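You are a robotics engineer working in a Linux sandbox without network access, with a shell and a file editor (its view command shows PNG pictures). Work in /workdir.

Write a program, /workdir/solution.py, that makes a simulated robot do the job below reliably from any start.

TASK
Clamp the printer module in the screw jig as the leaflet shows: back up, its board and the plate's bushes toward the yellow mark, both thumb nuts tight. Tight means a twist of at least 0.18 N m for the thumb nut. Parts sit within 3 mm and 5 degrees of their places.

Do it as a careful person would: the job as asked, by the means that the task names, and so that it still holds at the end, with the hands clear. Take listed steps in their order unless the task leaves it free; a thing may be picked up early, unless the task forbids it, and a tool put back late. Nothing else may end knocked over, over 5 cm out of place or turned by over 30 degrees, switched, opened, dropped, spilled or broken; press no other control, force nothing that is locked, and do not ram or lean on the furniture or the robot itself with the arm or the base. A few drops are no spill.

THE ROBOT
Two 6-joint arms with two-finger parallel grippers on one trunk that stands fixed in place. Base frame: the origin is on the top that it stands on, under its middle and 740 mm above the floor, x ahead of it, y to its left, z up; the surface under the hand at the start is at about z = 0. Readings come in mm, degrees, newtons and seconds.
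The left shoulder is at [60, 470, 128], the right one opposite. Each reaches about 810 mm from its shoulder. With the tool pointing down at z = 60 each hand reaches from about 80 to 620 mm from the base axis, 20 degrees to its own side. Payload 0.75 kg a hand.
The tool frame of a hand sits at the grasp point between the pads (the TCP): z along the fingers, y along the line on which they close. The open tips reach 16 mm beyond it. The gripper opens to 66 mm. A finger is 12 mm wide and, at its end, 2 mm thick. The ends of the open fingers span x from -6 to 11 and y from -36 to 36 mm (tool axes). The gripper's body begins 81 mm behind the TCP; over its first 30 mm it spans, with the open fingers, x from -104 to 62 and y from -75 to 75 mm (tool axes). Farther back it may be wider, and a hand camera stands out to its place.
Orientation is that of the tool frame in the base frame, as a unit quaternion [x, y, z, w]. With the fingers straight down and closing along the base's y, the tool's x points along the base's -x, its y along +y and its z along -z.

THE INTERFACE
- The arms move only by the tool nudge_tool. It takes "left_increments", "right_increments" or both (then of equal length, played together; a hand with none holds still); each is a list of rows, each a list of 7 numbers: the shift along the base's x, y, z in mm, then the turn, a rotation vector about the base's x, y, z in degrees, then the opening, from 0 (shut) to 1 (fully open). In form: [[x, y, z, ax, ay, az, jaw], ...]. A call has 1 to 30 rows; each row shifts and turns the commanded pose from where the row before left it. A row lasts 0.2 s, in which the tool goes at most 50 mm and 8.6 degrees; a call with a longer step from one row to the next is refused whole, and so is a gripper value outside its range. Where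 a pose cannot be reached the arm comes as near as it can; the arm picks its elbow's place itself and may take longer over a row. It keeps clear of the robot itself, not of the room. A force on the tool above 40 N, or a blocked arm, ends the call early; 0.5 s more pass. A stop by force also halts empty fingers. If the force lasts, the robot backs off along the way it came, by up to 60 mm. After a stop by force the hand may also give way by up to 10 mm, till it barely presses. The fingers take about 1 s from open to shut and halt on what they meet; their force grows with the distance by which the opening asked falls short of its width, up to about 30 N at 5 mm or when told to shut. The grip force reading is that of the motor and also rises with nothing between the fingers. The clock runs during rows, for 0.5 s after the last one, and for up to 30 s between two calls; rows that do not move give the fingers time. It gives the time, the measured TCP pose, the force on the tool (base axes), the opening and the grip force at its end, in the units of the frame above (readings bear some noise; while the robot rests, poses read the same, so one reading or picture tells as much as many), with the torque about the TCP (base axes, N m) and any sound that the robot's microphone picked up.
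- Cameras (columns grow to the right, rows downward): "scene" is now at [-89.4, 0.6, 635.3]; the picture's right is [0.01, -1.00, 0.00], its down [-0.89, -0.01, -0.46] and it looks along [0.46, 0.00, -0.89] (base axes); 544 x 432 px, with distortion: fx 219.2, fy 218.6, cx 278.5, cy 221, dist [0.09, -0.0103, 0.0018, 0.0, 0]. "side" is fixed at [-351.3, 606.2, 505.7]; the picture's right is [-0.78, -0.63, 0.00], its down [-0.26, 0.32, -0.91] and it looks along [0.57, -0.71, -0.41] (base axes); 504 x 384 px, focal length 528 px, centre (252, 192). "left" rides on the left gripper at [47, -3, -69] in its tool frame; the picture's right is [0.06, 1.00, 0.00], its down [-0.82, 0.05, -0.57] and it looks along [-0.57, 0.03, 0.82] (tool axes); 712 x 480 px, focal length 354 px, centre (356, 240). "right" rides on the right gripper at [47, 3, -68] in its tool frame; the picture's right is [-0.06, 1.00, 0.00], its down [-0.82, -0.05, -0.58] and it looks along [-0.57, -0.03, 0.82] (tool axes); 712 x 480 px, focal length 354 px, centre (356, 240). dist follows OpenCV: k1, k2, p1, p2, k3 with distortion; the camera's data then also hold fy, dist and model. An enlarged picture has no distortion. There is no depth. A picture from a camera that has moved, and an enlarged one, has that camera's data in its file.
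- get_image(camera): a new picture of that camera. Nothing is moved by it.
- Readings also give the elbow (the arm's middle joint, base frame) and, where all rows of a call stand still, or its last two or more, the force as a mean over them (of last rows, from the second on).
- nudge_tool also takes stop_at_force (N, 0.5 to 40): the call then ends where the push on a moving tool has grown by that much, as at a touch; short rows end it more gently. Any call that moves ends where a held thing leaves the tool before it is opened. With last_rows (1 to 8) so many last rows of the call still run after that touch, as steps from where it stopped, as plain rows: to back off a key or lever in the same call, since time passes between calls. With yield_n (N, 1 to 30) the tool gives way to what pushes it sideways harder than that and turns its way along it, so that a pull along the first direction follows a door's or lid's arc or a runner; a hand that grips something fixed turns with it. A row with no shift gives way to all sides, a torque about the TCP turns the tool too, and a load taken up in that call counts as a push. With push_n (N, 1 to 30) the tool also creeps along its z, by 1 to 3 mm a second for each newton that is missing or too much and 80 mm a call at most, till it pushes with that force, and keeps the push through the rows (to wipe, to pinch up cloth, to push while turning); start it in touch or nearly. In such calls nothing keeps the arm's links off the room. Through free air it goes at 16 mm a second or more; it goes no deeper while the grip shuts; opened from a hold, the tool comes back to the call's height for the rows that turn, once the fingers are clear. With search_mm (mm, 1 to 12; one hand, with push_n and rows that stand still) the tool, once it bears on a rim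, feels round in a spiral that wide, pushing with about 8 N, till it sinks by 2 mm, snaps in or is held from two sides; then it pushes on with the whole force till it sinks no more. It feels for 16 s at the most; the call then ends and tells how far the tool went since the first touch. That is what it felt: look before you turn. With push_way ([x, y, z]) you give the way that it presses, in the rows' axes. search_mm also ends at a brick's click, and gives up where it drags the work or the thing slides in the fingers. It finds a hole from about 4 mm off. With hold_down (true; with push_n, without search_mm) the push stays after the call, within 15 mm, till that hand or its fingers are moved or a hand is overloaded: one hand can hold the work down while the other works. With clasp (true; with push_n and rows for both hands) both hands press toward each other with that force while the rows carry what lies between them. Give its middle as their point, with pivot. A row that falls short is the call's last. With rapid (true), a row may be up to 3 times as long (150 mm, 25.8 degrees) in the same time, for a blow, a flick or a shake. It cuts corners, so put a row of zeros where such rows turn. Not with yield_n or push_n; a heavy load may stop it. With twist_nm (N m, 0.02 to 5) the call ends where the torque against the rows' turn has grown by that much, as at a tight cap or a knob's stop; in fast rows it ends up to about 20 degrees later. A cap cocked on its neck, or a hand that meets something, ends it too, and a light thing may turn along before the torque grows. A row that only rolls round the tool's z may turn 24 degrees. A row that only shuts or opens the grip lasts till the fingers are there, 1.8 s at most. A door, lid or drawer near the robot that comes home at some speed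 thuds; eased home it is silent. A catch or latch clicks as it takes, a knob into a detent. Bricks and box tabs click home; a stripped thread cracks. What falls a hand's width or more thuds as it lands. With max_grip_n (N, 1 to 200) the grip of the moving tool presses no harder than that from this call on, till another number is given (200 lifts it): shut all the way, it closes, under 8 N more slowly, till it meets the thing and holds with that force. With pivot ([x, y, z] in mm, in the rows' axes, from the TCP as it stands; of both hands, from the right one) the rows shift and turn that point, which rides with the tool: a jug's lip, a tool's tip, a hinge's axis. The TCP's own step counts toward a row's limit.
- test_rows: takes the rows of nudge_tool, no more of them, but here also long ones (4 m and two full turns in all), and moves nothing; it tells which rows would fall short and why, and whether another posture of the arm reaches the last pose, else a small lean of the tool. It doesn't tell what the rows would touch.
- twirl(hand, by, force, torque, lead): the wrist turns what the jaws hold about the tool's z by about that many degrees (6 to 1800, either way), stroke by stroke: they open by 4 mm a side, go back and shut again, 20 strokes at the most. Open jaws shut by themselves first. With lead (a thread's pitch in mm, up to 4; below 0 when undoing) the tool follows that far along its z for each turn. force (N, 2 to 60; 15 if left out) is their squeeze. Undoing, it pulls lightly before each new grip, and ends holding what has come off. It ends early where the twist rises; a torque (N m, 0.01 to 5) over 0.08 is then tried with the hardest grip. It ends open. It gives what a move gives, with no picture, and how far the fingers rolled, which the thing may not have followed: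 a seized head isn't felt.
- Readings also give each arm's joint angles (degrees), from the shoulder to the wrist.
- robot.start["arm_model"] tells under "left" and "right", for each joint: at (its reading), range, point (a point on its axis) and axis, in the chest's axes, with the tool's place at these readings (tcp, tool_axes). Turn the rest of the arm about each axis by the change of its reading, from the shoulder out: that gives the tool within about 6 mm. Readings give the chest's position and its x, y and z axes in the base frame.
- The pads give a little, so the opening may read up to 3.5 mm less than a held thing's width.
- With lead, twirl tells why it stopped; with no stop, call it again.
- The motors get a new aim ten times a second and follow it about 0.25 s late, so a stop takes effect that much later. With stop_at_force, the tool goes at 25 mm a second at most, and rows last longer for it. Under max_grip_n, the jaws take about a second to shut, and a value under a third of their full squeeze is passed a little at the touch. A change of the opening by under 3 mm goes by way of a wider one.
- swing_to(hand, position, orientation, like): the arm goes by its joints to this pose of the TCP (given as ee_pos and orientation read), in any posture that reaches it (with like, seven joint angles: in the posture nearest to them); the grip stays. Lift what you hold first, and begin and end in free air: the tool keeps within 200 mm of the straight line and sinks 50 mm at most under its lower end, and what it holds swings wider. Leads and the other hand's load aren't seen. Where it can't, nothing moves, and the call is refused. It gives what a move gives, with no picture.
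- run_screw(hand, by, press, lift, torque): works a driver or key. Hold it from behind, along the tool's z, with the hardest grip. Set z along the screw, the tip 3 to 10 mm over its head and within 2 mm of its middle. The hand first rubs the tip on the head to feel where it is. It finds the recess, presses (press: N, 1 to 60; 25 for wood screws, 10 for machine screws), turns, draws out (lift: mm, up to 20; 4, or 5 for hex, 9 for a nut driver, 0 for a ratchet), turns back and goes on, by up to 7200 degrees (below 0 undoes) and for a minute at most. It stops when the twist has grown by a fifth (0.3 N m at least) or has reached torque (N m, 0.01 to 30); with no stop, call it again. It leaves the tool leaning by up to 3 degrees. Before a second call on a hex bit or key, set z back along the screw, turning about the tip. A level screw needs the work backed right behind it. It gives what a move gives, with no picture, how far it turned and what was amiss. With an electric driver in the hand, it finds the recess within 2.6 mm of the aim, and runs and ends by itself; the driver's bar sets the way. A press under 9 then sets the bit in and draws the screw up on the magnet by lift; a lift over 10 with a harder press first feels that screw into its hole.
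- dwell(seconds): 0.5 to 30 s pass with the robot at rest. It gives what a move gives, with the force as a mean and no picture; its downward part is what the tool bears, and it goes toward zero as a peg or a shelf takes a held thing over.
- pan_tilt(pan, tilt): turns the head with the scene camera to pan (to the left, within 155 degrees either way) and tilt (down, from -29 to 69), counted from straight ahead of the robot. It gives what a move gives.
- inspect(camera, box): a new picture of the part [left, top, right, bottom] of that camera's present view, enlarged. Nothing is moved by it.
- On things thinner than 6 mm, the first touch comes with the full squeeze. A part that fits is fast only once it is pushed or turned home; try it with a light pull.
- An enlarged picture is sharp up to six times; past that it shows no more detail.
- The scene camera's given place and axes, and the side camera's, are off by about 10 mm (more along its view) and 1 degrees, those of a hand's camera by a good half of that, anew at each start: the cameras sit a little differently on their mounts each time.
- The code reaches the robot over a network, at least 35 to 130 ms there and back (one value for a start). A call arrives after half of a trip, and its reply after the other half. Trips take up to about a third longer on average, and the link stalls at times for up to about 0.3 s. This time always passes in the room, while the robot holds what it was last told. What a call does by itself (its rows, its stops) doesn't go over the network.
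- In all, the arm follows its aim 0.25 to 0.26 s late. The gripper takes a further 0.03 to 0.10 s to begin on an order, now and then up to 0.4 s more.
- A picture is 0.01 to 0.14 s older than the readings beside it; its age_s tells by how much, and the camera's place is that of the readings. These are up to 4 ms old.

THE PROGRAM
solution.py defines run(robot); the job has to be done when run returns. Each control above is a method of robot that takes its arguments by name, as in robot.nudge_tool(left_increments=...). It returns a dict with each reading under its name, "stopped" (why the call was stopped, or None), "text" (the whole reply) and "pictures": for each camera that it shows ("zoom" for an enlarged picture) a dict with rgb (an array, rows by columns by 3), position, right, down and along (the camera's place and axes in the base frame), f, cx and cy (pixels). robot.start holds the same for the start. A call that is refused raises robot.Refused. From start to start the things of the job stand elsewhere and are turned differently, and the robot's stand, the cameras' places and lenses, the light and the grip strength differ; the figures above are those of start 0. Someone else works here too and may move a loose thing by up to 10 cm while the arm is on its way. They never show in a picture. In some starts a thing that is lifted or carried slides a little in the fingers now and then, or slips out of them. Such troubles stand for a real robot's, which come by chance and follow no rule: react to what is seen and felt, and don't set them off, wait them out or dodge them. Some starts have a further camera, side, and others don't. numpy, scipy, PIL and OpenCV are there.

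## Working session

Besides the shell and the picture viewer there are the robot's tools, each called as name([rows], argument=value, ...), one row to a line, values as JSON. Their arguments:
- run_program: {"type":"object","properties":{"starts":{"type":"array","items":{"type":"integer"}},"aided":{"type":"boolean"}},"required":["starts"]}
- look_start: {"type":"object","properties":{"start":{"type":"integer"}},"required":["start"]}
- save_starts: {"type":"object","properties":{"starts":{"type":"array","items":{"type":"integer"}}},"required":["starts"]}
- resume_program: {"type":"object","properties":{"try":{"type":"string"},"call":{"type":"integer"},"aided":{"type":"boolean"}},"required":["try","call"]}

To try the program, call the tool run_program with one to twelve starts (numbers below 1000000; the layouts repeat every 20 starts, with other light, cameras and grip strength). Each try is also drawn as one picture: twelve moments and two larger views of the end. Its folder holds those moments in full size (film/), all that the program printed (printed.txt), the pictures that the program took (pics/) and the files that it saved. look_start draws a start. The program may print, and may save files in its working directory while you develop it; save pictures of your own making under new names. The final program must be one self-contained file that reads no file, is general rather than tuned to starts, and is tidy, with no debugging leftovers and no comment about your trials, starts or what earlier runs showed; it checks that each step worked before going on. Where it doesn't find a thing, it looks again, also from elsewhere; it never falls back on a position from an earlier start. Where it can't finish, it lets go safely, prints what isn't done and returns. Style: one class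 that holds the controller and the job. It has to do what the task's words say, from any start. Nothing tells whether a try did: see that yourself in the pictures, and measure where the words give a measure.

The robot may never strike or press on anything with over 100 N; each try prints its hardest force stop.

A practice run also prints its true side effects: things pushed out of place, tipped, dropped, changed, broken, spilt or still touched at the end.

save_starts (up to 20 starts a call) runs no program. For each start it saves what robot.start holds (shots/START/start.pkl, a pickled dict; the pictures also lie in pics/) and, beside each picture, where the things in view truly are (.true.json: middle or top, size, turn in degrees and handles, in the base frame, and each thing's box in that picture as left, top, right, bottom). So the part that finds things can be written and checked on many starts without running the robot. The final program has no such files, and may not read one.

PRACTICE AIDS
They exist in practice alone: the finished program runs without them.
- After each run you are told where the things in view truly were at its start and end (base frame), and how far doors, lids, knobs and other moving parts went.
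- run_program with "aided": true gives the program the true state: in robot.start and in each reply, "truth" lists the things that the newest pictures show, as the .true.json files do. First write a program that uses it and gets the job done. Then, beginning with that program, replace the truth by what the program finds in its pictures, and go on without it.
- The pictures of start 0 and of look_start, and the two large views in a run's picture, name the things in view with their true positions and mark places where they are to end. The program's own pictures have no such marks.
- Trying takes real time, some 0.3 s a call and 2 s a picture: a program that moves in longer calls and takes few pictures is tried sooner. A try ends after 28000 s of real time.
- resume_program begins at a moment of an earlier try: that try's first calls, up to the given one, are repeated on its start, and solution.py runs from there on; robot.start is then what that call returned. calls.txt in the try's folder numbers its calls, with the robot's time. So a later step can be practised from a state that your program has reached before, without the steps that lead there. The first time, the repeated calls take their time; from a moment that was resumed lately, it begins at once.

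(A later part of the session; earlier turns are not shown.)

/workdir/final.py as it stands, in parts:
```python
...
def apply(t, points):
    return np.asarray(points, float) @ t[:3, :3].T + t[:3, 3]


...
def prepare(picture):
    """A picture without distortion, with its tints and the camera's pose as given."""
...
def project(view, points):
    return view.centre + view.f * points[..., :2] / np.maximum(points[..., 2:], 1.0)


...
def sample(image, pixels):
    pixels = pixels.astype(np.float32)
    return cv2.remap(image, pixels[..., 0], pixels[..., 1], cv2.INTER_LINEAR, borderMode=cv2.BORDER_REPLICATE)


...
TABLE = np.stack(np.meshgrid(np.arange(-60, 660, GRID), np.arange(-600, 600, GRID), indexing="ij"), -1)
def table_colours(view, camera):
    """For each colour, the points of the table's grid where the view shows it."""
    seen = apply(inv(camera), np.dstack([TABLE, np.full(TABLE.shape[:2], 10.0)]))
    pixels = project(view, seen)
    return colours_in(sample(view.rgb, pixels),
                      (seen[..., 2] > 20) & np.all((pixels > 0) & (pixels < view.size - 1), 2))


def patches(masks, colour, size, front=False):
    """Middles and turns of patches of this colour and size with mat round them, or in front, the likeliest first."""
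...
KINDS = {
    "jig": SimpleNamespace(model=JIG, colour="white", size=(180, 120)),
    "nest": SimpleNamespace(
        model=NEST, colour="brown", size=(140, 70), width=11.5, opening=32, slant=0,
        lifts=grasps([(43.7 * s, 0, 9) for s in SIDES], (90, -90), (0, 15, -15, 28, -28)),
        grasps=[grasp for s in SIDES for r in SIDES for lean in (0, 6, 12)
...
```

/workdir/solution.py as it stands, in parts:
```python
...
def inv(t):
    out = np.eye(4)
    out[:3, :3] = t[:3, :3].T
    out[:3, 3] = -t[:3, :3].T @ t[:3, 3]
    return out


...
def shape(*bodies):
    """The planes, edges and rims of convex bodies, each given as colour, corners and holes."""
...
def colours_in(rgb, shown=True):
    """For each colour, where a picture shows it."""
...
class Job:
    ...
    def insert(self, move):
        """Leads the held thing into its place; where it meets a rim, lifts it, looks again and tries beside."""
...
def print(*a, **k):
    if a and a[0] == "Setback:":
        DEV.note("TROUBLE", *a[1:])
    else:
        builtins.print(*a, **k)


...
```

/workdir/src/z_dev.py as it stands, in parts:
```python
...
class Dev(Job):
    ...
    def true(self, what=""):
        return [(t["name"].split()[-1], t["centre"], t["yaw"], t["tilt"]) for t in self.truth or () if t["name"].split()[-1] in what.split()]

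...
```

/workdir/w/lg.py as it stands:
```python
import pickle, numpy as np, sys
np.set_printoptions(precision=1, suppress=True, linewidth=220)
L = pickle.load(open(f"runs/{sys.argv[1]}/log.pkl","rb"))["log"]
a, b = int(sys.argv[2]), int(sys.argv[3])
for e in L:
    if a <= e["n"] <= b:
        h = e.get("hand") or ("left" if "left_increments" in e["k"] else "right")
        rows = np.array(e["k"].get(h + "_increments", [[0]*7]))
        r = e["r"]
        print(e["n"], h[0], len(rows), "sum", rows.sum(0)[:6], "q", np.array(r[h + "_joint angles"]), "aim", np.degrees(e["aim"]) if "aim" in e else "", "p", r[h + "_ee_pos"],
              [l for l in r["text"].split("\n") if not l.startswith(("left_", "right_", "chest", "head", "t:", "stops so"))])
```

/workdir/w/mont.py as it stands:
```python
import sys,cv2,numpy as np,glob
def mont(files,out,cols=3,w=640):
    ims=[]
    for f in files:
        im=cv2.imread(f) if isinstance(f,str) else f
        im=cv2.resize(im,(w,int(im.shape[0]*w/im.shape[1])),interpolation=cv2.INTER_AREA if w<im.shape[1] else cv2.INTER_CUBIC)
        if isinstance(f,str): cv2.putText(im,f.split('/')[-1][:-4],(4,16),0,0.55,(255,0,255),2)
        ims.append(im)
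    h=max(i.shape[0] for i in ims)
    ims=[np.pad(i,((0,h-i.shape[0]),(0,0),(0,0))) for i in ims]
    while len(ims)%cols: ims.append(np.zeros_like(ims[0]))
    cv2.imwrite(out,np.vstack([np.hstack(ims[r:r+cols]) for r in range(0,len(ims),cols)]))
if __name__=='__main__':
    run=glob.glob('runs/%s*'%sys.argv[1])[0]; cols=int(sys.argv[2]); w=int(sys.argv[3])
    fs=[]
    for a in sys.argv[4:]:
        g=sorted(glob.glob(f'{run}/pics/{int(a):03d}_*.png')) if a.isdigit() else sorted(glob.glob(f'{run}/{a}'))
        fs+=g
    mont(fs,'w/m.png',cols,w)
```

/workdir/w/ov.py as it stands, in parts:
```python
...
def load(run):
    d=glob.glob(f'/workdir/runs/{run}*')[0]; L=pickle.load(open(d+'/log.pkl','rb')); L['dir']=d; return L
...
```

```bash
cd /workdir; for r in runs/018_*; do echo $r $(grep -E "PLAN|blocked|slid in|caught" $r/notes.txt | awk '{ if ($2=="PLAN") printf " %s:", $3; else if ($2=="blocked") printf "x"; else printf "o" }') $(grep "  stud" $r/notes.txt | cut -d' ' -f5-); done; grep -E "STOPPED|TROUBLE|PLAN|FIND" runs/018_start46/notes.txt | cut -c1-210
```

```text
runs/018_start28 nest: nest:o module:o plate:o nut:o nut:o True [0.2 0. ]
runs/018_start29 nest: nest:o module:o plate: plate: plate:o nut:o nut:o True [ 0.6 -0.4]
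runs/018_start31 nest:o module:o plate:o nut:o nut:o True [-0.6 1.2]
runs/018_start35 nest: nest:o module:o plate:xo nut:o nut:o True [1.4 0.6]
runs/018_start36 nest:o module:o module: plate:o nut:o nut:o True [-0.2 1.2]
runs/018_start37 nest:o module:o module:o plate:o nut:o nut:xo True [0. 0.4]
runs/018_start38 nest:o module:o plate:o nut:o nut: nut:o True [0.6 0.6]
runs/018_start42 nest:o module:o plate:o nut:o nut: nut:o True [-1.6 1. ]
runs/018_start44 nest:o module: module:o module:o module:o plate:o nut:o nut:o True [-1. 0.8]
runs/018_start46 nest: nest: nest: nest:o module:o plate: plate:o nut: nut:o nut: nut:o True [-0.6 0.4]
runs/018_start52 nest:xo module:o plate:o nut:o nut:o True [-0.4 0. ] True [ 0.2 -0.6]
runs/018_start53 nest:o module:o plate:o nut:o nut:o True [0.4 0.8]
[7|9] FIND jig True [274.51 -43.54  -0.01] tilt 0 4 [(0.99, 7), (0.99, 7), (0.99, 7)] 7.4s true []
[8|9] FIND nest True [120.44 154.87  -0.  ] tilt 0 4 [(0.98, 8), (0.98, 8), (0.97, 8)] 6.2s true [('nest', [110.0, 156.0, 11.0], 87.0, 0)]
[9|9] FIND module True [344.8  181.27   0.  ] tilt 0 4 [(0.96, 9), (0.95, 9), (0.95, 9)] 3.7s true [('module', [334.0, 184.0, 16.0], 62.0, 180)]
[10|9] FIND plate True [ 193.3  -157.22    0.01] tilt 0 4 [(0.91, 10), (0.91, 10), (0.91, 10)] 5.1s true [('plate', [183.0, -161.0, 11.0], 161.0, 0)]
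[11|9] FIND nut 1 True [ 403.45 -178.8    -0.  ] tilt 0 4 [(0.98, 11), (0.98, 11), (0.98, 11)] 3.9s true [('nut', [186.0, 127.0, 8.0], 52.0, 0), ('nut', [395.0, -172.0, 8.0], -177.0, 0)]
[13|9] FIND nut 2 True [198.5  124.46  -0.  ] tilt 0 8 [(1.0, 12), (0.97, 13), (0.97, 13)] 10.2s true [('nut', [186.0, 127.0, 8.0], 52.0, 0), ('nut', [395.0, -172.0, 8.0], -177.0, 0)]
[21|27] PLAN nest [121.84 155.47   0.  ] left cost 2.52 grasp [ 43.7  -21.25  25.56] [-0.    0.99  0.1 ] to jig [ 0.  0. 12.] 5.8s
[37|49] STOPPED stopped (left hand): the held thing left the tool; the commanded pose is now the measured one
[37|49] TROUBLE the left arm was stopped
[44|57] FIND nest True [132.3  165.66   0.  ] tilt 0 4 [(0.99, 44), (0.98, 44), (0.98, 44)] 6.8s true [('nest', [123.0, 167.0, 11.0], 86.0, 0)]
[45|57] FIND module True [341.98 182.61   0.  ] tilt 0 4 [(0.96, 45), (0.95, 45), (0.95, 45)] 3.0s true [('module', [334.0, 184.0, 16.0], 62.0, 180)]
[46|57] FIND plate True [ 192.89 -156.84    0.01] tilt 0 4 [(0.91, 46), (0.91, 46), (0.91, 46)] 4.4s true [('plate', [183.0, -161.0, 11.0], 161.0, 0)]
[47|57] FIND nut 1 True [ 403.07 -176.82   -0.  ] tilt 0 4 [(0.98, 47), (0.97, 47), (0.97, 47)] 3.0s true [('nut', [186.0, 127.0, 8.0], 52.0, 0), ('nut', [395.0, -172.0, 8.0], -177.0, 0)]
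[49|57] FIND nut 2 True [196.36 124.82  -0.  ] tilt 0 8 [(1.0, 48), (0.95, 48), (0.93, 49)] 5.8s true [('nut', [186.0, 127.0, 8.0], 52.0, 0), ('nut', [395.0, -172.0, 8.0], -177.0, 0)]
[49|57] PLAN nest [133.09 165.77   0.  ] left cost 2.54 grasp [-43.7   21.25  25.56] [-0.   -0.99  0.1 ] to jig [ 0.  0. 12.] 1.3s
[56|73] TROUBLE the nest is not where it was
[65|84] FIND nest True [139.74 251.44   0.01] tilt 0 4 [(0.99, 65), (0.99, 65), (0.99, 65)] 6.3s true [('nest', [130.0, 253.0, 11.0], 86.0, 0)]
[66|84] FIND module True [341.69 183.     0.  ] tilt 0 4 [(0.94, 66), (0.93, 66), (0.93, 66)] 3.1s true [('module', [334.0, 184.0, 16.0], 62.0, 180)]
[67|84] FIND plate True [ 193.74 -156.52    0.01] tilt 0 4 [(0.91, 67), (0.91, 67), (0.91, 67)] 4.5s true [('plate', [183.0, -161.0, 11.0], 161.0, 0)]
[68|84] FIND nut 1 True [ 403.85 -175.97   -0.  ] tilt 0 4 [(0.98, 68), (0.98, 68), (0.98, 68)] 3.7s true [('nut', [186.0, 127.0, 8.0], 52.0, 0), ('nut', [395.0, -172.0, 8.0], -177.0, 0)]
[70|84] FIND nut 2 True [196.38 125.03  -0.  ] tilt 0 8 [(0.95, 70), (0.94, 69), (0.93, 70)] 4.5s true [('nut', [186.0, 127.0, 8.0], 52.0, 0), ('nut', [395.0, -172.0, 8.0], -177.0, 0)]
[70|84] PLAN nest [139.95 251.48   0.01] left cost 2.78 grasp [-43.7  21.6  26. ] [-0. -1. -0.] to jig [ 0.  0. 12.] 0.5s
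[85|112] STOPPED stopped in row 2 (left hand): the held thing left the tool; the commanded pose is now the measured one
[85|112] TROUBLE the left arm was stopped
[94|123] FIND nest True [146.43 260.02   0.01] tilt 0 4 [(0.99, 94), (0.98, 94), (0.98, 94)] 5.1s true [('nest', [138.0, 261.0, 11.0], 87.0, 0)]
[95|123] FIND module True [340.19 184.24   0.  ] tilt 0 4 [(0.94, 95), (0.94, 95), (0.93, 95)] 4.2s true [('module', [334.0, 184.0, 16.0], 62.0, 180)]
[96|123] FIND plate True [ 193.7  -155.9     0.01] tilt 0 4 [(0.9, 96), (0.89, 96), (0.89, 96)] 4.6s true [('plate', [183.0, -161.0, 11.0], 161.0, 0)]
[97|123] FIND nut 1 True [ 403.82 -174.47   -0.  ] tilt 0 4 [(0.98, 97), (0.98, 97), (0.97, 97)] 2.6s true [('nut', [186.0, 127.0, 8.0], 52.0, 0), ('nut', [395.0, -172.0, 8.0], -177.0, 0)]
[99|123] FIND nut 2 True [195.05 125.79  -0.  ] tilt 0 8 [(0.93, 99), (0.93, 99), (0.92, 99)] 5.4s true [('nut', [186.0, 127.0, 8.0], 52.0, 0), ('nut', [395.0, -172.0, 8.0], -177.0, 0)]
[99|123] PLAN nest [146.35 260.05   0.01] left cost 2.78 grasp [ 43.7 -21.6  26. ] [-0.  1. -0.] to jig [ 0.  0. 12.] 1.3s
[154|207] PLAN module [338.37 185.73   0.  ] left cost 0.98 grasp [ 3.4  2.3 25. ] [-1.  0. -0.] to jig [ 0.   0.  16.5] 0.4s
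[191|261] PLAN plate [ 193.37 -154.23    0.01] right cost 0.78 grasp [ 0.  -3.4 26. ] [-0.  1. -0.] to jig [ 0.   0.  49.5] 0.5s
[205|285] STOPPED stopped in row 6 (right hand): the held thing left the tool; the commanded pose is now the measured one
[205|285] TROUBLE the right arm was stopped
[214|297] FIND plate True [ 192.77 -152.15    0.01] tilt 0 4 [(0.89, 214), (0.89, 214), (0.89, 214)] 5.3s true [('plate', [183.0, -159.0, 11.0], 161.0, 0)]
[215|297] FIND nut 1 True [ 402.67 -171.89   -0.  ] tilt 0 4 [(0.98, 215), (0.97, 215), (0.97, 215)] 2.7s true [('nut', [186.0, 127.0, 8.0], 52.0, 0), ('nut', [395.0, -172.0, 8.0], -177.0, 0)]
[217|297] FIND nut 2 True [192.62 127.4   -0.  ] tilt 0 8 [(1.0, 216), (0.97, 216), (0.93, 217)] 5.1s true [('nut', [186.0, 127.0, 8.0], 52.0, 0), ('nut', [395.0, -172.0, 8.0], -177.0, 0)]
[217|297] PLAN plate [ 192.8  -152.17    0.01] right cost 1.51 grasp [ 0.   -6.13 25.17] [-0.    0.98  0.17] to jig [ 0.   0.  49.5] 0.6s
[256|357] PLAN nut 2 [192.16 127.35  -0.  ] left cost 1.4 grasp [ 0.  0. 20.] [-0.5   0.87 -0.  ] to jig [-58.    0.   55.5] 1.6s
[272|385] TROUBLE the nut 2 is not in the hand as it should be
[273|386] STOPPED stopped in row 2 (left hand): the held thing left the tool; the commanded pose is now the measured one
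[273|386] TROUBLE the left arm was stopped
[282|397] FIND nut 1 True [ 401.47 -172.33   -0.  ] tilt 0 4 [(0.98, 282), (0.98, 282), (0.97, 282)] 2.5s true [('nut', [185.0, 127.0, 8.0], 40.0, 0), ('nut', [395.0, -172.0, 8.0], -177.0, 0)]
[287|397] FIND nut 2 True [185.82 133.54  20.82] tilt 136 28 [(0.98, 284), (0.98, 284), (0.95, 284)] 30.6s true [('nut', [185.0, 127.0, 8.0], 40.0, 0), ('nut', [395.0, -172.0, 8.0], -177.0, 0)]
[287|397] PLAN nut 1 [ 401.45 -172.3    -0.  ] right cost 1.41 grasp [ 0.  0. 20.] [-0.87  0.5  -0.  ] to jig [-58.    0.   55.5] 1.4s
[359|550] STOPPED stopped in row 9 (right hand): the force on the tool passed its limit at 63 N (the readings are from after the stop); the commanded pose is now the measured one
[384|590] STOPPED stopped in row 3 (right hand): the torque grew by the amount asked; the commanded pose is now the measured one
[395|609] TROUBLE no hand can take the nut 2 to the jig
[404|616] FIND nut 2 True [184.07 132.74  20.67] tilt 135 18 [(1.0, 400), (0.98, 400), (0.98, 400)] 17.1s true [('nut', [185.0, 127.0, 8.0], 40.0, 0), ('nut', [265.0, 18.0, 63.0], -91.0, 0)]
[406|629] TROUBLE no hand can take the nut 2 to the jig
[415|637] FIND nut 2 True [184.04 132.73  20.73] tilt 135 18 [(1.0, 411), (1.0, 411), (0.98, 411)] 17.4s true [('nut', [185.0, 127.0, 8.0], 40.0, 0), ('nut', [265.0, 18.0, 63.0], -91.0, 0)]
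[417|649] TROUBLE no hand can take the nut 2 to the jig
[426|657] FIND nut 2 True [185.27 133.54  20.85] tilt 135 18 [(0.98, 422), (0.95, 422), (0.95, 422)] 16.9s true [('nut', [185.0, 127.0, 8.0], 40.0, 0), ('nut', [265.0, 18.0, 63.0], -91.0, 0)]
[428|670] TROUBLE no hand can take the nut 2 to the jig
[437|676] FIND nut 2 True [190.56 127.75  -0.  ] tilt 0 12 [(0.97, 437), (0.97, 437), (0.97, 437)] 9.6s true [('nut', [185.0, 127.0, 8.0], 40.0, 0), ('nut', [265.0, 18.0, 63.0], -91.0, 0)]
[439|683] PLAN nut 2 [190.56 127.75  -0.  ] left cost 0.1 grasp [ 0.  0. 20.] [ 0.87  0.5  -0.  ] to None [171.  24.   0.] 7.4s
[468|725] PLAN nut 2 [171.64  24.47   0.  ] right cost 1.0 grasp [ 0.  0. 20.] [-0.5   0.87 -0.  ] to jig [58.   0.  55.5] 1.2s
[553|885] STOPPED stopped in row 12 (right hand): the torque grew by the amount asked; the commanded pose is now the measured one
```

```bash
cd /workdir; awk -F'[][|]' '$2>=338 && $2<=372' runs/018_start46/notes.txt | cut -c1-200; python3 w/lg.py 018_start46 355 361 | cut -c1-330; python3 - <<'EOF'
import sys; sys.path.insert(0,'.'); sys.path.insert(0,'w')
import solution as S, numpy as np, ov
np.set_printoptions(precision=1,suppress=True)
L=ov.load('018_start46')
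for f in L['fits']:
    if 398<=f['n']<=404 and f['name']=='nut 2':
        g=S.inv(f['frames'][None])@f['guess']; a=S.inv(f['frames'][None])@f['seen'].at; s=f['seen']
        print(f['n'],g[:3,3],'tilt %.0f'%np.degrees(np.arccos(min(1,g[2,2]))),'->',a[:3,3],'%.2f'%s.support,s.count,'%.1f'%s.surprise,s.good)
EOF
```

```text
[339|506]   see jig r sup 0.96 n 229 sur 0.54 [ 0.18  0.07 -0.12  0.23 -0.17 -0.1 ] 
[339|506]   see plate r sup 0.6 n 71 sur 0.98 [ 0.28 -0.11 -0.51  0.13 -0.04  0.24] 
[339|506]   see nut 1 r sup 0.75 n 88 sur 0.24 [-0.06  0.1   0.06  0.07 -0.02  0.  ] 
[341|508] grip right 0 -> 26.3 33.1
[342|514]   twist 0.04 2.18
[344|516] grip right 41 -> 41.1 0.0
[346|520]   see jig r sup 0.98 n 233 sur 0.6 [-0.06  0.08  0.33  0.27 -0.14  0.04] 
[346|520]   see plate r sup 0.61 n 69 sur 1.11 [ 0.3  -0.09 -0.59  0.14 -0.04  0.26] 
[346|520]   see nut 1 r sup 0.73 n 88 sur 0.35 [-0.11  0.16  0.11  0.08 -0.01  0.  ] 
[348|522] grip right 0 -> 26.5 33.1
[349|528]   twist 0.03 1.38
[351|530] grip right 41 -> 41.3 0.1
[353|534]   see jig r sup 0.97 n 222 sur 0.66 [-0.02  0.19  0.51  0.3  -0.04 -0.12] 
[353|534]   see plate r sup 0.6 n 70 sur 1.04 [ 0.36 -0.12 -0.52  0.13 -0.06  0.18] 
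[353|534]   see nut 1 r sup 0.73 n 88 sur 0.39 [-0.06  0.2   0.15  0.05 -0.01  0.  ] 
[355|537] grip right 0 -> 26.2 33.0
[356|546]   twist 0.15 0.61
[358|548] grip right 41 -> 41.3 0.0
[359|550] STOPPED stopped in row 9 (right hand): the force on the tool passed its limit at 63 N (the readings are from after the stop); the commanded pose is now the measured one
[360|550]   see jig r sup 0.84 n 108 sur 1.31 [-0.72  0.92  0.81  0.15  0.14  0.67] 
[360|550]   see plate r sup 0.65 n 175 sur 1.57 [-0.29  0.62 -0.62 -0.79  0.03 -0.24] 
[360|550]   see nut 1 r sup 0.99 n 61 sur 0.32 [ 0.05 -0.21  0.02 -0.01 -0.    0.01] 
[361|554]     step r 53.5 left [ -0.98  -4.76 -14.91  -1.96   0.77   0.56] lag [-0.16 -1.7   0.41 -0.24  0.25 -0.82] F [0.3, 0.5, -3.8]
[362|554]   see jig r sup 0.8 n 117 sur 0.36 [ 0.42 -0.21  0.1  -0.03 -0.08 -0.05] 
[362|554]   see plate r sup 0.88 n 164 sur 0.91 [-0.07  0.05 -0.44 -0.12  0.06 -0.38] 
[362|554]   see nut 1 r sup 0.87 n 70 sur 0.24 [ 0.11 -0.07 -0.08 -0.    0.03  0.  ] 
[364|557]     step r 30.1 left [ 0.03 -0.1   1.86 -0.02 -0.11 -0.18] lag [-0.06 -0.5  -0.02  0.01 -0.    0.03] F [-0.6, -0.9, 2.5]
[365|557]   see jig r sup 0.75 n 102 sur 0.68 [ 0.09 -0.53  0.37  0.01  0.07 -0.15] 
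[365|557]   see plate r sup 0.82 n 217 sur 1.24 [-0.34  0.   -0.46 -0.28  0.16 -0.45] 
[365|557]   see nut 1 r sup 0.88 n 86 sur 0.3 [ 0.03 -0.19 -0.    0.01  0.05  0.  ] 
[366|559]     step r 20.1 left [-0.71  0.29 -0.88 -0.01  0.08 -0.  ] lag [-0.01 -0.38  0.14  0.08 -0.23  0.08] F [0.7, 4.2, 4.0]
[368|562] grip right 0 -> 27.0 32.8
[369|565]   twist 0.05 0.22
[371|567] grip right 41 -> 41.1 0.0
355 r 2 sum [0. 0. 0. 0. 0. 0.] q [  68.5   39.3    0.    61.    -3.3   78.9 -148.4] aim [  68.5   37.6   60.5   -3.    79.7 -149. ] p [266.5, 22.7, 69.4] ["right joints allow a turn about the tool's z of: [320.0, -20.0]"]
356 r 25 sum [   0.     0.     0.    18.3    5.  -298.4] q [ 68.5  39.5   0.   60.7  -2.7  79.3 149.5] aim [ 68.5  37.6  60.5  -3.   79.7 150. ] p [264.5, 23.4, 69.3] ["right joints allow a turn about the tool's z of: [20.0, -320.0]"]
357 r 2 sum [-0.6  1.4 -2.   0.3  0.2  0.5] q [ 68.5  39.5   0.   60.7  -2.6  79.2 149.7] aim [ 68.5  37.8  60.6  -2.7  79.2 149.5] p [264.5, 23.4, 69.3] ["right joints allow a turn about the tool's z of: [20.0, -320.0]"]
358 r 2 sum [0. 0. 0. 0. 0. 0.] q [ 68.4  39.4   0.   60.8  -2.5  79.1 149.7] aim [ 68.5  37.8  60.6  -2.7  79.2 149.5] p [264.7, 23.8, 69.3] ["right joints allow a turn about the tool's z of: [20.0, -320.0]"]
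359 r 15 sum [  0.    0.    0.  -17.5  -6.6 298.9] q [70.8 39.2  0.  61.1 -0.2 84.2 15.6] aim [70.7 39.1 61.1 -0.2 84.2 15.5] p [230.6, 16.4, 70.5] ["right joints allow a turn about the tool's z of: [150.0, -190.0]", 'stopped in row 9 (right hand): the force on the tool passed its limit at 63 N (the readings are from after the s
361 r 10 sum [36.4  6.8 68.9  6.2 -5.2 -0.1] q [68.5 37.5  0.  53.4 -2.7 87.  14.2] aim [68.3 35.6 54.1 -2.9 87.1 13.3] p [265.8, 26.3, 125.7] ["right joints allow a turn about the tool's z of: [160.0, -190.0]"]
401 [305.7  21.3  -0. ] tilt 0 -> [305.7  21.3  -0. ] 0.00 0 0.0 False
401 [305.7  21.3  -0. ] tilt 0 -> [305.7  21.3  -0. ] 0.00 0 0.0 False
401 [305.7  21.3  -0. ] tilt 0 -> [305.7  21.3  -0. ] 0.00 0 0.0 False
401 [305.7  21.3  -0. ] tilt 0 -> [305.7  21.3  -0. ] 0.00 0 0.0 False
403 [ 622.6 -161.6   -0. ] tilt 0 -> [ 622.8 -159.4    0. ] 0.21 12 0.3 False
403 [ 622.6 -161.6   -0. ] tilt 0 -> [ 622.  -159.7   -0. ] 0.26 14 0.2 False
403 [ 622.6 -161.6   -0. ] tilt 0 -> [ 622.1 -160.3   -0. ] 0.24 13 0.2 False
403 [ 622.6 -161.6   -0. ] tilt 0 -> [ 621.9 -159.9   -0. ] 0.24 13 0.2 False
400 [185.  134.1  21. ] tilt 135 -> [185.6 133.6  20.6] 0.90 38 0.3 True
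400 [185.  134.1  21. ] tilt 135 -> [185.6 133.7  20.7] 0.98 41 0.3 True
400 [185.  134.1  21. ] tilt 135 -> [185.2 133.4  21.1] 0.95 40 0.3 True
400 [185.  134.1  21. ] tilt 135 -> [185.5 133.6  20.8] 0.95 39 0.2 True
400 [185.  134.1  21. ] tilt 135 -> [185.5 133.7  20.7] 0.93 39 0.3 True
400 [185.  134.1  21. ] tilt 135 -> [185.3 133.5  20.8] 0.98 41 0.3 True
400 [185.  134.1  21. ] tilt 135 -> [185.3 133.5  21. ] 0.95 39 0.3 True
400 [185.  134.1  21. ] tilt 135 -> [185.3 133.5  21.1] 0.95 40 0.3 True
400 [183.8 132.7  21. ] tilt 135 -> [184.1 132.7  20.7] 1.00 45 0.1 True
400 [183.8 132.7  21. ] tilt 135 -> [183.9 132.7  21.1] 0.96 44 0.1 True
```

```bash
cd /workdir; python3 - <<'EOF'
import pickle, numpy as np
np.set_printoptions(precision=1, suppress=True, linewidth=220)
L=pickle.load(open('runs/018_start46/log.pkl','rb'))['log']
for e in L:
    if 334<=e['n']<=360:
        r=e['r']; print(e['n'],r['t'],len(e['k'].get('right_increments',[])),np.array(r['right_joint angles']),r['right_ee_pos'],r['right_contact_force'],r['right_torque'],r['right_grip_width'],r['right_elbow'],r['left_ee_pos'])
print([e['r']['text'] for e in L if e['n']==356][0])
EOF
python3 w/mont.py 018_start46 2 600 v346.jpg v353.jpg v360.jpg v362.jpg; ls runs/018_start46/film
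```

```text
334 494.2 2 [  68.4   39.1    0.    60.1   -2.9   80.8 -149.2] [264.4, 20.7, 76.0] [-3.6, -7.5, -3.1] [0.3, -0.15, 0.02] 26.0 [146.0, -250.8, 324.2] [337.3, 366.3, 235.5]
335 499.8 25 [ 68.3  39.3   0.   59.8  -2.7  81.1 149.7] [265.2, 20.7, 75.3] [-2.3, -6.9, 0.2] [0.28, 0.13, 0.04] 26.0 [149.2, -252.3, 321.8] [337.3, 366.3, 235.5]
336 500.8 2 [ 68.3  39.3   0.   59.8  -2.7  81.  149.9] [265.2, 20.7, 75.3] [4.2, 11.5, 3.6] [-0.26, 0.28, 0.05] 26.0 [149.2, -252.3, 321.8] [337.3, 366.3, 235.5]
337 502.0 2 [ 68.3  39.3   0.   59.9  -2.6  80.7 149.9] [264.9, 21.8, 75.1] [4.8, 10.9, 2.5] [-0.28, 0.03, -0.05] 41.4 [149.2, -252.3, 321.8] [337.3, 366.3, 235.5]
338 505.6 15 [  68.4   39.3    0.    59.9   -3.    80.9 -149. ] [265.7, 20.7, 75.0] [-1.2, -3.1, -1.9] [0.25, -0.09, 0.03] 41.4 [147.0, -249.7, 322.9] [337.3, 366.3, 235.5]
340 507.1 2 [  68.4   39.3    0.    60.1   -3.2   80.4 -148.8] [266.7, 21.0, 74.3] [3.3, 5.9, 0.2] [0.12, 0.05, 0.02] 41.4 [147.0, -249.7, 322.9] [337.3, 366.3, 235.5]
341 508.4 2 [  68.5   39.3    0.    60.1   -3.1   80.4 -148.8] [265.3, 21.5, 74.1] [2.6, 4.5, -0.9] [-0.1, 0.04, -0.04] 26.3 [147.0, -249.7, 322.9] [337.3, 366.3, 235.5]
342 514.0 25 [ 68.5  39.5   0.   59.8  -2.9  80.7 149.7] [264.8, 21.7, 73.6] [0.0, 0.5, -0.3] [-0.1, 0.31, 0.03] 26.3 [148.1, -251.1, 321.5] [337.4, 366.3, 235.5]
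343 515.0 2 [ 68.4  39.5   0.   59.9  -2.8  80.7 149.9] [264.9, 21.7, 73.6] [3.4, 9.6, 2.1] [-0.36, 0.08, 0.0] 26.3 [148.1, -251.1, 321.5] [337.4, 366.3, 235.5]
344 516.2 2 [ 68.4  39.4   0.   59.9  -2.7  80.6 149.9] [264.4, 22.3, 73.6] [3.4, 9.8, 2.0] [-0.3, 0.03, -0.01] 41.1 [148.1, -251.1, 321.5] [337.4, 366.3, 235.4]
345 519.8 15 [  68.4   39.4    0.    59.9   -3.    80.6 -148.9] [265.1, 21.6, 73.5] [-2.5, -6.7, -2.9] [0.25, -0.08, -0.01] 41.1 [148.1, -251.1, 321.5] [337.4, 366.3, 235.4]
347 521.3 2 [  68.4   39.4    0.    60.2   -3.1   80.4 -149.1] [265.3, 21.0, 72.3] [-1.9, -3.4, -2.1] [0.1, -0.09, 0.06] 41.1 [148.1, -251.1, 321.5] [337.4, 366.3, 235.4]
348 522.5 2 [  68.5   39.4    0.    60.3   -3.1   80.2 -148.6] [265.2, 21.7, 72.3] [4.2, 8.5, 1.2] [-0.33, 0.13, 0.01] 26.5 [148.1, -251.1, 321.5] [337.4, 366.3, 235.4]
349 528.1 25 [ 68.4  39.5   0.   60.2  -2.8  80.3 149.5] [265.0, 21.6, 71.7] [3.1, 7.7, 0.9] [-0.21, 0.43, 0.01] 26.5 [148.1, -251.1, 321.5] [337.4, 366.3, 235.4]
350 529.1 2 [ 68.4  39.5   0.   60.2  -2.7  80.2 149.7] [265.0, 21.6, 71.7] [5.1, 13.9, 6.1] [-0.44, -0.03, -0.06] 26.5 [148.1, -251.1, 321.5] [337.4, 366.3, 235.4]
351 530.3 2 [ 68.4  39.4   0.   60.3  -2.6  79.9 149.7] [264.8, 22.2, 71.5] [3.9, 11.5, 2.3] [-0.25, 0.03, -0.05] 41.3 [148.1, -251.1, 321.5] [337.4, 366.3, 235.4]
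352 533.8 15 [  68.5   39.4    0.    60.4   -2.9   79.8 -149. ] [265.0, 22.1, 71.3] [4.1, 10.8, 1.5] [-0.32, 0.07, -0.01] 41.3 [148.1, -251.1, 321.5] [337.4, 366.3, 235.4]
354 535.5 2 [  68.5   39.4    0.    60.7   -3.    79.4 -149.1] [265.6, 22.5, 70.3] [5.7, 13.7, 1.7] [-0.26, 0.15, 0.01] 41.3 [148.1, -251.1, 321.5] [337.4, 366.3, 235.4]
355 537.0 2 [  68.5   39.3    0.    61.    -3.3   78.9 -148.4] [266.5, 22.7, 69.4] [3.4, 6.5, 0.4] [0.02, 0.03, -0.06] 26.2 [143.7, -248.6, 321.7] [337.4, 366.3, 235.4]
356 545.8 25 [ 68.5  39.5   0.   60.7  -2.7  79.3 149.5] [264.5, 23.4, 69.3] [2.0, 5.4, 0.6] [-0.35, 0.02, 0.13] 26.2 [149.4, -251.4, 322.9] [337.4, 366.3, 235.4]
357 546.8 2 [ 68.5  39.5   0.   60.7  -2.6  79.2 149.7] [264.5, 23.4, 69.3] [4.0, 11.4, 3.1] [-0.37, -0.06, 0.0] 26.2 [149.4, -251.4, 322.9] [337.4, 366.3, 235.4]
358 548.0 2 [ 68.4  39.4   0.   60.8  -2.5  79.1 149.7] [264.7, 23.8, 69.3] [4.1, 11.0, 1.0] [-0.26, 0.03, -0.02] 41.3 [149.4, -251.4, 322.9] [337.4, 366.3, 235.4]
359 550.3 15 [70.8 39.2  0.  61.1 -0.2 84.2 15.6] [230.6, 16.4, 70.5] [-3.6, -11.9, -1.2] [-0.27, -0.01, 0.03] 41.3 [138.7, -246.5, 323.8] [337.4, 366.3, 235.4]
t: 545.8
left_ee_pos: [337.4, 366.3, 235.4]
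left_orientation: [-0.018, 1.0, -0.012, -0.008]
left_contact_force: [-0.8, -0.4, -0.3]
left_torque: [-0.02, 0.0, -0.02]
left_grip_width: 47.9
left_finger_force: 0.0
left_joint angles: [19.5, -11.7, 0.0, 101.4, 1.5, 90.7, 21.6]
left_elbow: [56.8, 470.8, 432.3]
right_ee_pos: [264.5, 23.4, 69.3]
right_orientation: [0.647, 0.763, 0.012, 0.02]
right_contact_force: [2.0, 5.4, 0.6]
right_torque: [-0.35, 0.02, 0.13]
right_grip_width: 26.2
right_finger_force: 33.6
right_joint angles: [68.5, 39.5, 0.0, 60.7, -2.7, 79.3, 149.5]
right_elbow: [149.4, -251.4, 322.9]
right joints allow a turn about the tool's z of: [20.0, -320.0]
chest position: [0.0, 0.3, 127.9]
chest axes: [[1.0, 0.0, -0.0001], [0.0, 1.0, 0.0], [0.0001, 0.0, 1.0]]
head pan, tilt: [0.0, 60.0]
00_0s.png
01_44s.png
02_85s.png
03_130s.png
04_209s.png
05_313s.png
06_471s.png
07_587s.png
08_637s.png
09_676s.png
10_803s.png
11_902s.png
```

View /workdir/w/m.png

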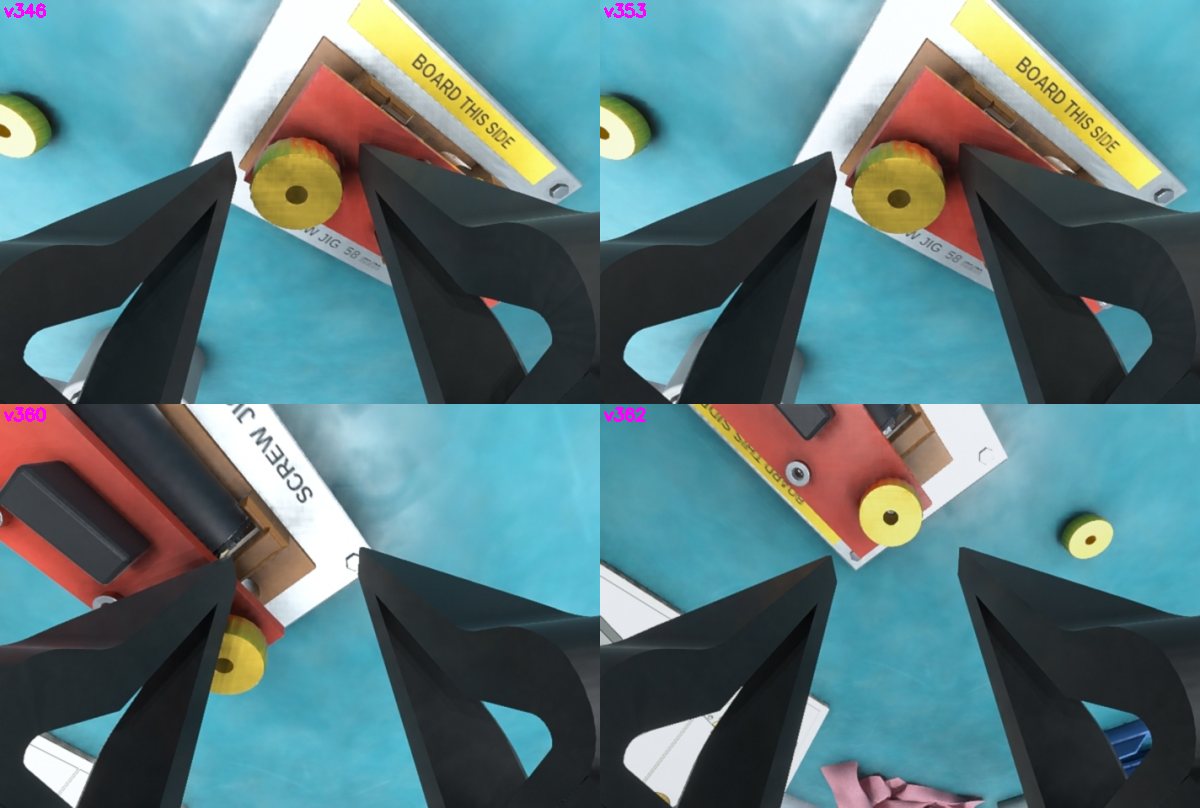

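```bash
cd /workdir; python3 - <<'EOF'
import sys; sys.path.insert(0,'.'); sys.path.insert(0,'w')
import solution as S, numpy as np, cv2
from mont import mont
ims=[]
for n in (12,284,400,437):
    im=cv2.imread('runs/018_start46/v%03d.jpg'%n); h,w=im.shape[:2]
    im=im[h//2-70:h//2+70,w//2-70:w//2+70]; rgb=im[...,::-1].astype(np.float32); m=S.colours_in(rgb)
    hsv=cv2.cvtColor(rgb,cv2.COLOR_RGB2HSV); print(n,im.shape,rgb[66:74:3,66:74:3].reshape(-1,3)[[0,4,8]],hsv[66:74:3,66:74:3].reshape(-1,3)[[0,4,8]].round(2))
    ims+=[cv2.resize(im,(280,280)),cv2.resize((np.dstack([m['white'],m['yellow'],m['yellow']+m['brown']*.5])*255).astype(np.uint8),(280,280))]
mont(ims,'w/m.png',4,280)
EOF
```

```text
12 (140, 140, 3) [[235. 211.  89.]
 [230. 210.  87.]
 [228. 211.  93.]] [[ 50.14   0.62 235.  ]
 [ 51.61   0.62 230.  ]
 [ 52.44   0.59 228.  ]]
284 (140, 140, 3) [[206. 192. 121.]
 [252. 248. 200.]
 [255. 255. 211.]] [[ 50.12   0.41 206.  ]
 [ 55.38   0.21 252.  ]
 [ 60.     0.17 255.  ]]
400 (140, 140, 3) [[208. 194. 121.]
 [253. 250. 199.]
 [255. 255. 211.]] [[ 50.34   0.42 208.  ]
 [ 56.67   0.21 253.  ]
 [ 60.     0.17 255.  ]]
437 (140, 140, 3) [[252. 254. 214.]
 [254. 255. 213.]
 [255. 255. 217.]] [[ 63.     0.16 254.  ]
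 [ 61.43   0.16 255.  ]
 [ 60.     0.15 255.  ]]
```

View /workdir/w/m.png

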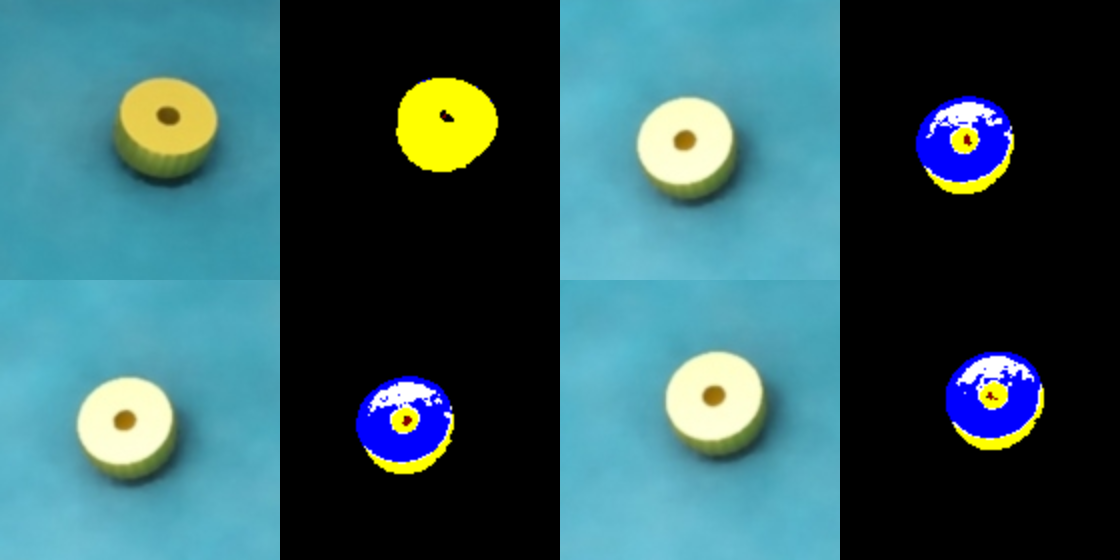

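save_starts(starts=[100,101,102,103,104,105,106,107,108,109,110,111,112,113,114,115,116,117,118,119])

```text
shots/100: start.pkl, pics/000_scene.true.json, pics/000_right.true.json, pics/000_left.true.json, pics/000_side.true.json
shots/101: start.pkl, pics/000_scene.true.json, pics/000_right.true.json, pics/000_left.true.json, pics/000_side.true.json
shots/102: start.pkl, pics/000_scene.true.json, pics/000_right.true.json, pics/000_left.true.json, pics/000_side.true.json
shots/103: start.pkl, pics/000_scene.true.json, pics/000_right.true.json, pics/000_left.true.json, pics/000_side.true.json
shots/104: start.pkl, pics/000_scene.true.json, pics/000_right.true.json, pics/000_left.true.json, pics/000_side.true.json
shots/105: start.pkl, pics/000_scene.true.json, pics/000_right.true.json, pics/000_left.true.json, pics/000_side.true.json
shots/106: start.pkl, pics/000_scene.true.json, pics/000_right.true.json, pics/000_left.true.json, pics/000_side.true.json
shots/107: start.pkl, pics/000_scene.true.json, pics/000_right.true.json, pics/000_left.true.json, pics/000_side.true.json
shots/108: start.pkl, pics/000_scene.true.json, pics/000_right.true.json, pics/000_left.true.json, pics/000_side.true.json
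shots/109: start.pkl, pics/000_scene.true.json, pics/000_right.true.json, pics/000_left.true.json, pics/000_side.true.json
shots/110: start.pkl, pics/000_scene.true.json, pics/000_right.true.json, pics/000_left.true.json, pics/000_side.true.json
shots/111: start.pkl, pics/000_scene.true.json, pics/000_right.true.json, pics/000_left.true.json, pics/000_side.true.json
shots/112: start.pkl, pics/000_scene.true.json, pics/000_right.true.json, pics/000_left.true.json, pics/000_side.true.json
shots/113: start.pkl, pics/000_scene.true.json, pics/000_right.true.json, pics/000_left.true.json, pics/000_side.true.json
shots/114: start.pkl, pics/000_scene.true.json, pics/000_right.true.json, pics/000_left.true.json, pics/000_side.true.json
shots/115: start.pkl, pics/000_scene.true.json, pics/000_right.true.json, pics/000_left.true.json, pics/000_side.true.json
shots/116: start.pkl, pics/000_scene.true.json, pics/000_right.true.json, pics/000_left.true.json, pics/000_side.true.json
shots/117: start.pkl, pics/000_scene.true.json, pics/000_right.true.json, pics/000_left.true.json, pics/000_side.true.json
shots/118: start.pkl, pics/000_scene.true.json, pics/000_right.true.json, pics/000_left.true.json, pics/000_side.true.json
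shots/119: start.pkl, pics/000_scene.true.json, pics/000_right.true.json, pics/000_left.true.json, pics/000_side.true.json
```

save_starts(starts=[120,121,122,123,124,125,126,127,128,129,130,131,132,133,134,135,136,137,138,139])

```text
shots/120: start.pkl, pics/000_scene.true.json, pics/000_right.true.json, pics/000_left.true.json, pics/000_side.true.json
shots/121: start.pkl, pics/000_scene.true.json, pics/000_right.true.json, pics/000_left.true.json, pics/000_side.true.json
shots/122: start.pkl, pics/000_scene.true.json, pics/000_right.true.json, pics/000_left.true.json, pics/000_side.true.json
shots/123: start.pkl, pics/000_scene.true.json, pics/000_right.true.json, pics/000_left.true.json, pics/000_side.true.json
shots/124: start.pkl, pics/000_scene.true.json, pics/000_right.true.json, pics/000_left.true.json, pics/000_side.true.json
shots/125: start.pkl, pics/000_scene.true.json, pics/000_right.true.json, pics/000_left.true.json, pics/000_side.true.json
shots/126: start.pkl, pics/000_scene.true.json, pics/000_right.true.json, pics/000_left.true.json, pics/000_side.true.json
shots/127: start.pkl, pics/000_scene.true.json, pics/000_right.true.json, pics/000_left.true.json, pics/000_side.true.json
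shots/128: start.pkl, pics/000_scene.true.json, pics/000_right.true.json, pics/000_left.true.json, pics/000_side.true.json
shots/129: start.pkl, pics/000_scene.true.json, pics/000_right.true.json, pics/000_left.true.json, pics/000_side.true.json
shots/130: start.pkl, pics/000_scene.true.json, pics/000_right.true.json, pics/000_left.true.json, pics/000_side.true.json
shots/131: start.pkl, pics/000_scene.true.json, pics/000_right.true.json, pics/000_left.true.json, pics/000_side.true.json
shots/132: start.pkl, pics/000_scene.true.json, pics/000_right.true.json, pics/000_left.true.json, pics/000_side.true.json
shots/133: start.pkl, pics/000_scene.true.json, pics/000_right.true.json, pics/000_left.true.json, pics/000_side.true.json
shots/134: start.pkl, pics/000_scene.true.json, pics/000_right.true.json, pics/000_left.true.json, pics/000_side.true.json
shots/135: start.pkl, pics/000_scene.true.json, pics/000_right.true.json, pics/000_left.true.json, pics/000_side.true.json
shots/136: start.pkl, pics/000_scene.true.json, pics/000_right.true.json, pics/000_left.true.json, pics/000_side.true.json
shots/137: start.pkl, pics/000_scene.true.json, pics/000_right.true.json, pics/000_left.true.json, pics/000_side.true.json
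shots/138: start.pkl, pics/000_scene.true.json, pics/000_right.true.json, pics/000_left.true.json, pics/000_side.true.json
shots/139: start.pkl, pics/000_scene.true.json, pics/000_right.true.json, pics/000_left.true.json, pics/000_side.true.json
```

save_starts(starts=[140,141,142,143,144,145,146,147,148,149,150,151,152,153,154,155,156,157,158,159])

```text
shots/140: start.pkl, pics/000_scene.true.json, pics/000_right.true.json, pics/000_left.true.json, pics/000_side.true.json
shots/141: start.pkl, pics/000_scene.true.json, pics/000_right.true.json, pics/000_left.true.json, pics/000_side.true.json
shots/142: start.pkl, pics/000_scene.true.json, pics/000_right.true.json, pics/000_left.true.json, pics/000_side.true.json
shots/143: start.pkl, pics/000_scene.true.json, pics/000_right.true.json, pics/000_left.true.json, pics/000_side.true.json
shots/144: start.pkl, pics/000_scene.true.json, pics/000_right.true.json, pics/000_left.true.json, pics/000_side.true.json
shots/145: start.pkl, pics/000_scene.true.json, pics/000_right.true.json, pics/000_left.true.json, pics/000_side.true.json
shots/146: start.pkl, pics/000_scene.true.json, pics/000_right.true.json, pics/000_left.true.json, pics/000_side.true.json
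shots/147: start.pkl, pics/000_scene.true.json, pics/000_right.true.json, pics/000_left.true.json, pics/000_side.true.json
shots/148: start.pkl, pics/000_scene.true.json, pics/000_right.true.json, pics/000_left.true.json, pics/000_side.true.json
shots/149: start.pkl, pics/000_scene.true.json, pics/000_right.true.json, pics/000_left.true.json, pics/000_side.true.json
shots/150: start.pkl, pics/000_scene.true.json, pics/000_right.true.json, pics/000_left.true.json, pics/000_side.true.json
shots/151: start.pkl, pics/000_scene.true.json, pics/000_right.true.json, pics/000_left.true.json, pics/000_side.true.json
shots/152: start.pkl, pics/000_scene.true.json, pics/000_right.true.json, pics/000_left.true.json, pics/000_side.true.json
shots/153: start.pkl, pics/000_scene.true.json, pics/000_right.true.json, pics/000_left.true.json, pics/000_side.true.json
shots/154: start.pkl, pics/000_scene.true.json, pics/000_right.true.json, pics/000_left.true.json, pics/000_side.true.json
shots/155: start.pkl, pics/000_scene.true.json, pics/000_right.true.json, pics/000_left.true.json, pics/000_side.true.json
shots/156: start.pkl, pics/000_scene.true.json, pics/000_right.true.json, pics/000_left.true.json, pics/000_side.true.json
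shots/157: start.pkl, pics/000_scene.true.json, pics/000_right.true.json, pics/000_left.true.json, pics/000_side.true.json
shots/158: start.pkl, pics/000_scene.true.json, pics/000_right.true.json, pics/000_left.true.json, pics/000_side.true.json
shots/159: start.pkl, pics/000_scene.true.json, pics/000_right.true.json, pics/000_left.true.json, pics/000_side.true.json
```

```bash
cd /workdir; head -c 700 shots/100/pics/000_scene.true.json; echo; cat > w/masks.py <<'EOF'
import sys,glob,pickle,json; sys.path.insert(0,'.'); sys.path.insert(0,'w')
import final as S, numpy as np, cv2
from mont import mont
bad=[]; tot=0
for d in sorted(glob.glob('shots/*'),key=lambda p:int(p[6:])):
    st=pickle.load(open(d+'/start.pkl','rb')); v=S.prepare(st['pictures']['scene'])
    T=json.load(open(d+'/pics/000_scene.true.json')); T=T if isinstance(T,list) else [x for x in T.values() if isinstance(x,list)][0]
    m=S.table_colours(v,v.given); found={}
    for t in T:
        k=t['name'].split()[-1]
        if k not in S.KINDS or k=='jig': continue
        kind=S.KINDS[k]
        if k not in found: found[k]=S.patches(m,kind.colour,kind.size)
        c=np.array(t.get('centre') or t.get('middle')); tot+=1
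        rank=[i for i,p in enumerate(found[k]) if np.hypot(p[0]-c[0],p[1]-c[1])<38]
        if not rank:
            px=S.project(v,S.apply(S.inv(v.given),c)); im=cv2.resize(cv2.getRectSubPix(np.uint8(v.rgb[...,::-1]).copy(),(60,60),tuple(px)),(140,140),interpolation=cv2.INTER_CUBIC)
            cv2.putText(im,d[6:]+' '+k,(2,12),0,0.45,(255,0,255),1); bad.append(im)
print(tot,len(bad)); mont(bad[:70],'w/m.png',10,140)
EOF
python3 w/masks.py
```

```text
{"time_s": 0.0, "things": [{"name": "module nest", "centre": [175.0, 164.0, 11.0], "size": [140.0, 70.0, 21.0], "yaw": -137.0, "tilt": 0, "foot_top_z": [0.0, 21.0], "box": [210, 192, 258, 243]}, {"name": "bare printer module", "centre": [300.0, 241.0, 16.0], "size": [71.0, 62.0, 32.0], "yaw": 87.0, "tilt": 180, "foot_top_z": [0.0, 32.0], "box": [201, 161, 230, 186]}, {"name": "guide plate", "centre": [329.0, -197.0, 11.0], "size": [140.0, 47.0, 22.0], "yaw": -39.0, "tilt": 0, "foot_top_z": [0.0, 22.0], "box": [343, 163, 388, 203]}, {"name": "thumb nut", "centre": [115.0, -110.0, 8.0], "size": [28.0, 28.0, 16.0], "yaw": 167.0, "tilt": 0, "foot_top_z": [0.0, 16.0], "box": [327, 242, 339, 253]}
400 7
```

View /workdir/w/m.png

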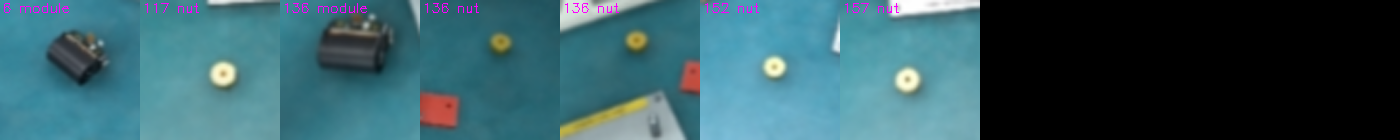

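```bash
cd /workdir; cat > w/masks2.py <<'EOF'
import sys,glob,pickle,json; sys.path.insert(0,'.'); sys.path.insert(0,'w')
import final as S, numpy as np, cv2
from mont import mont
np.set_printoptions(precision=2,suppress=True,linewidth=200)
ims=[]
for n,k in ((136,'yellow'),(6,'black'),(138,'black'),(152,'yellow')):
    st=pickle.load(open(f'shots/{n}/start.pkl','rb')); v=S.prepare(st['pictures']['scene']); m=S.table_colours(v,v.given)
    kind=[x for x in S.KINDS.values() if x.colour==k][0]
    print(n,np.array(S.patches(m,k,kind.size)).round().tolist())
    rgb=S.sample(v.rgb,S.project(v,S.apply(S.inv(v.given),np.dstack([S.TABLE,np.full(S.TABLE.shape[:2],10.)]))))
    ims+=[np.uint8(rgb[::-1,::-1,::-1]).copy(),np.uint8(np.dstack([m['mat']*.5,m[k],m[k]])*255)[::-1,::-1].copy()]
mont(ims,'w/m.png',2,600)
EOF
python3 w/masks2.py
```

```text
136 [[456.0, -153.0, 0.0], [378.0, -432.0, 0.0], [354.0, -6.0, 0.0], [354.0, -114.0, 0.0]]
6 [[372.0, 180.0, 0.0], [30.0, -15.0, 0.0], [606.0, -510.0, 0.0], [492.0, -477.0, 0.0]]
138 [[312.0, 174.0, 0.0], [15.0, -3.0, 0.0], [534.0, -177.0, 0.0], [528.0, -426.0, 0.0]]
152 [[390.0, -36.0, 0.0], [321.0, -96.0, 0.0], [321.0, -39.0, 0.0], [318.0, -69.0, 0.0]]
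```

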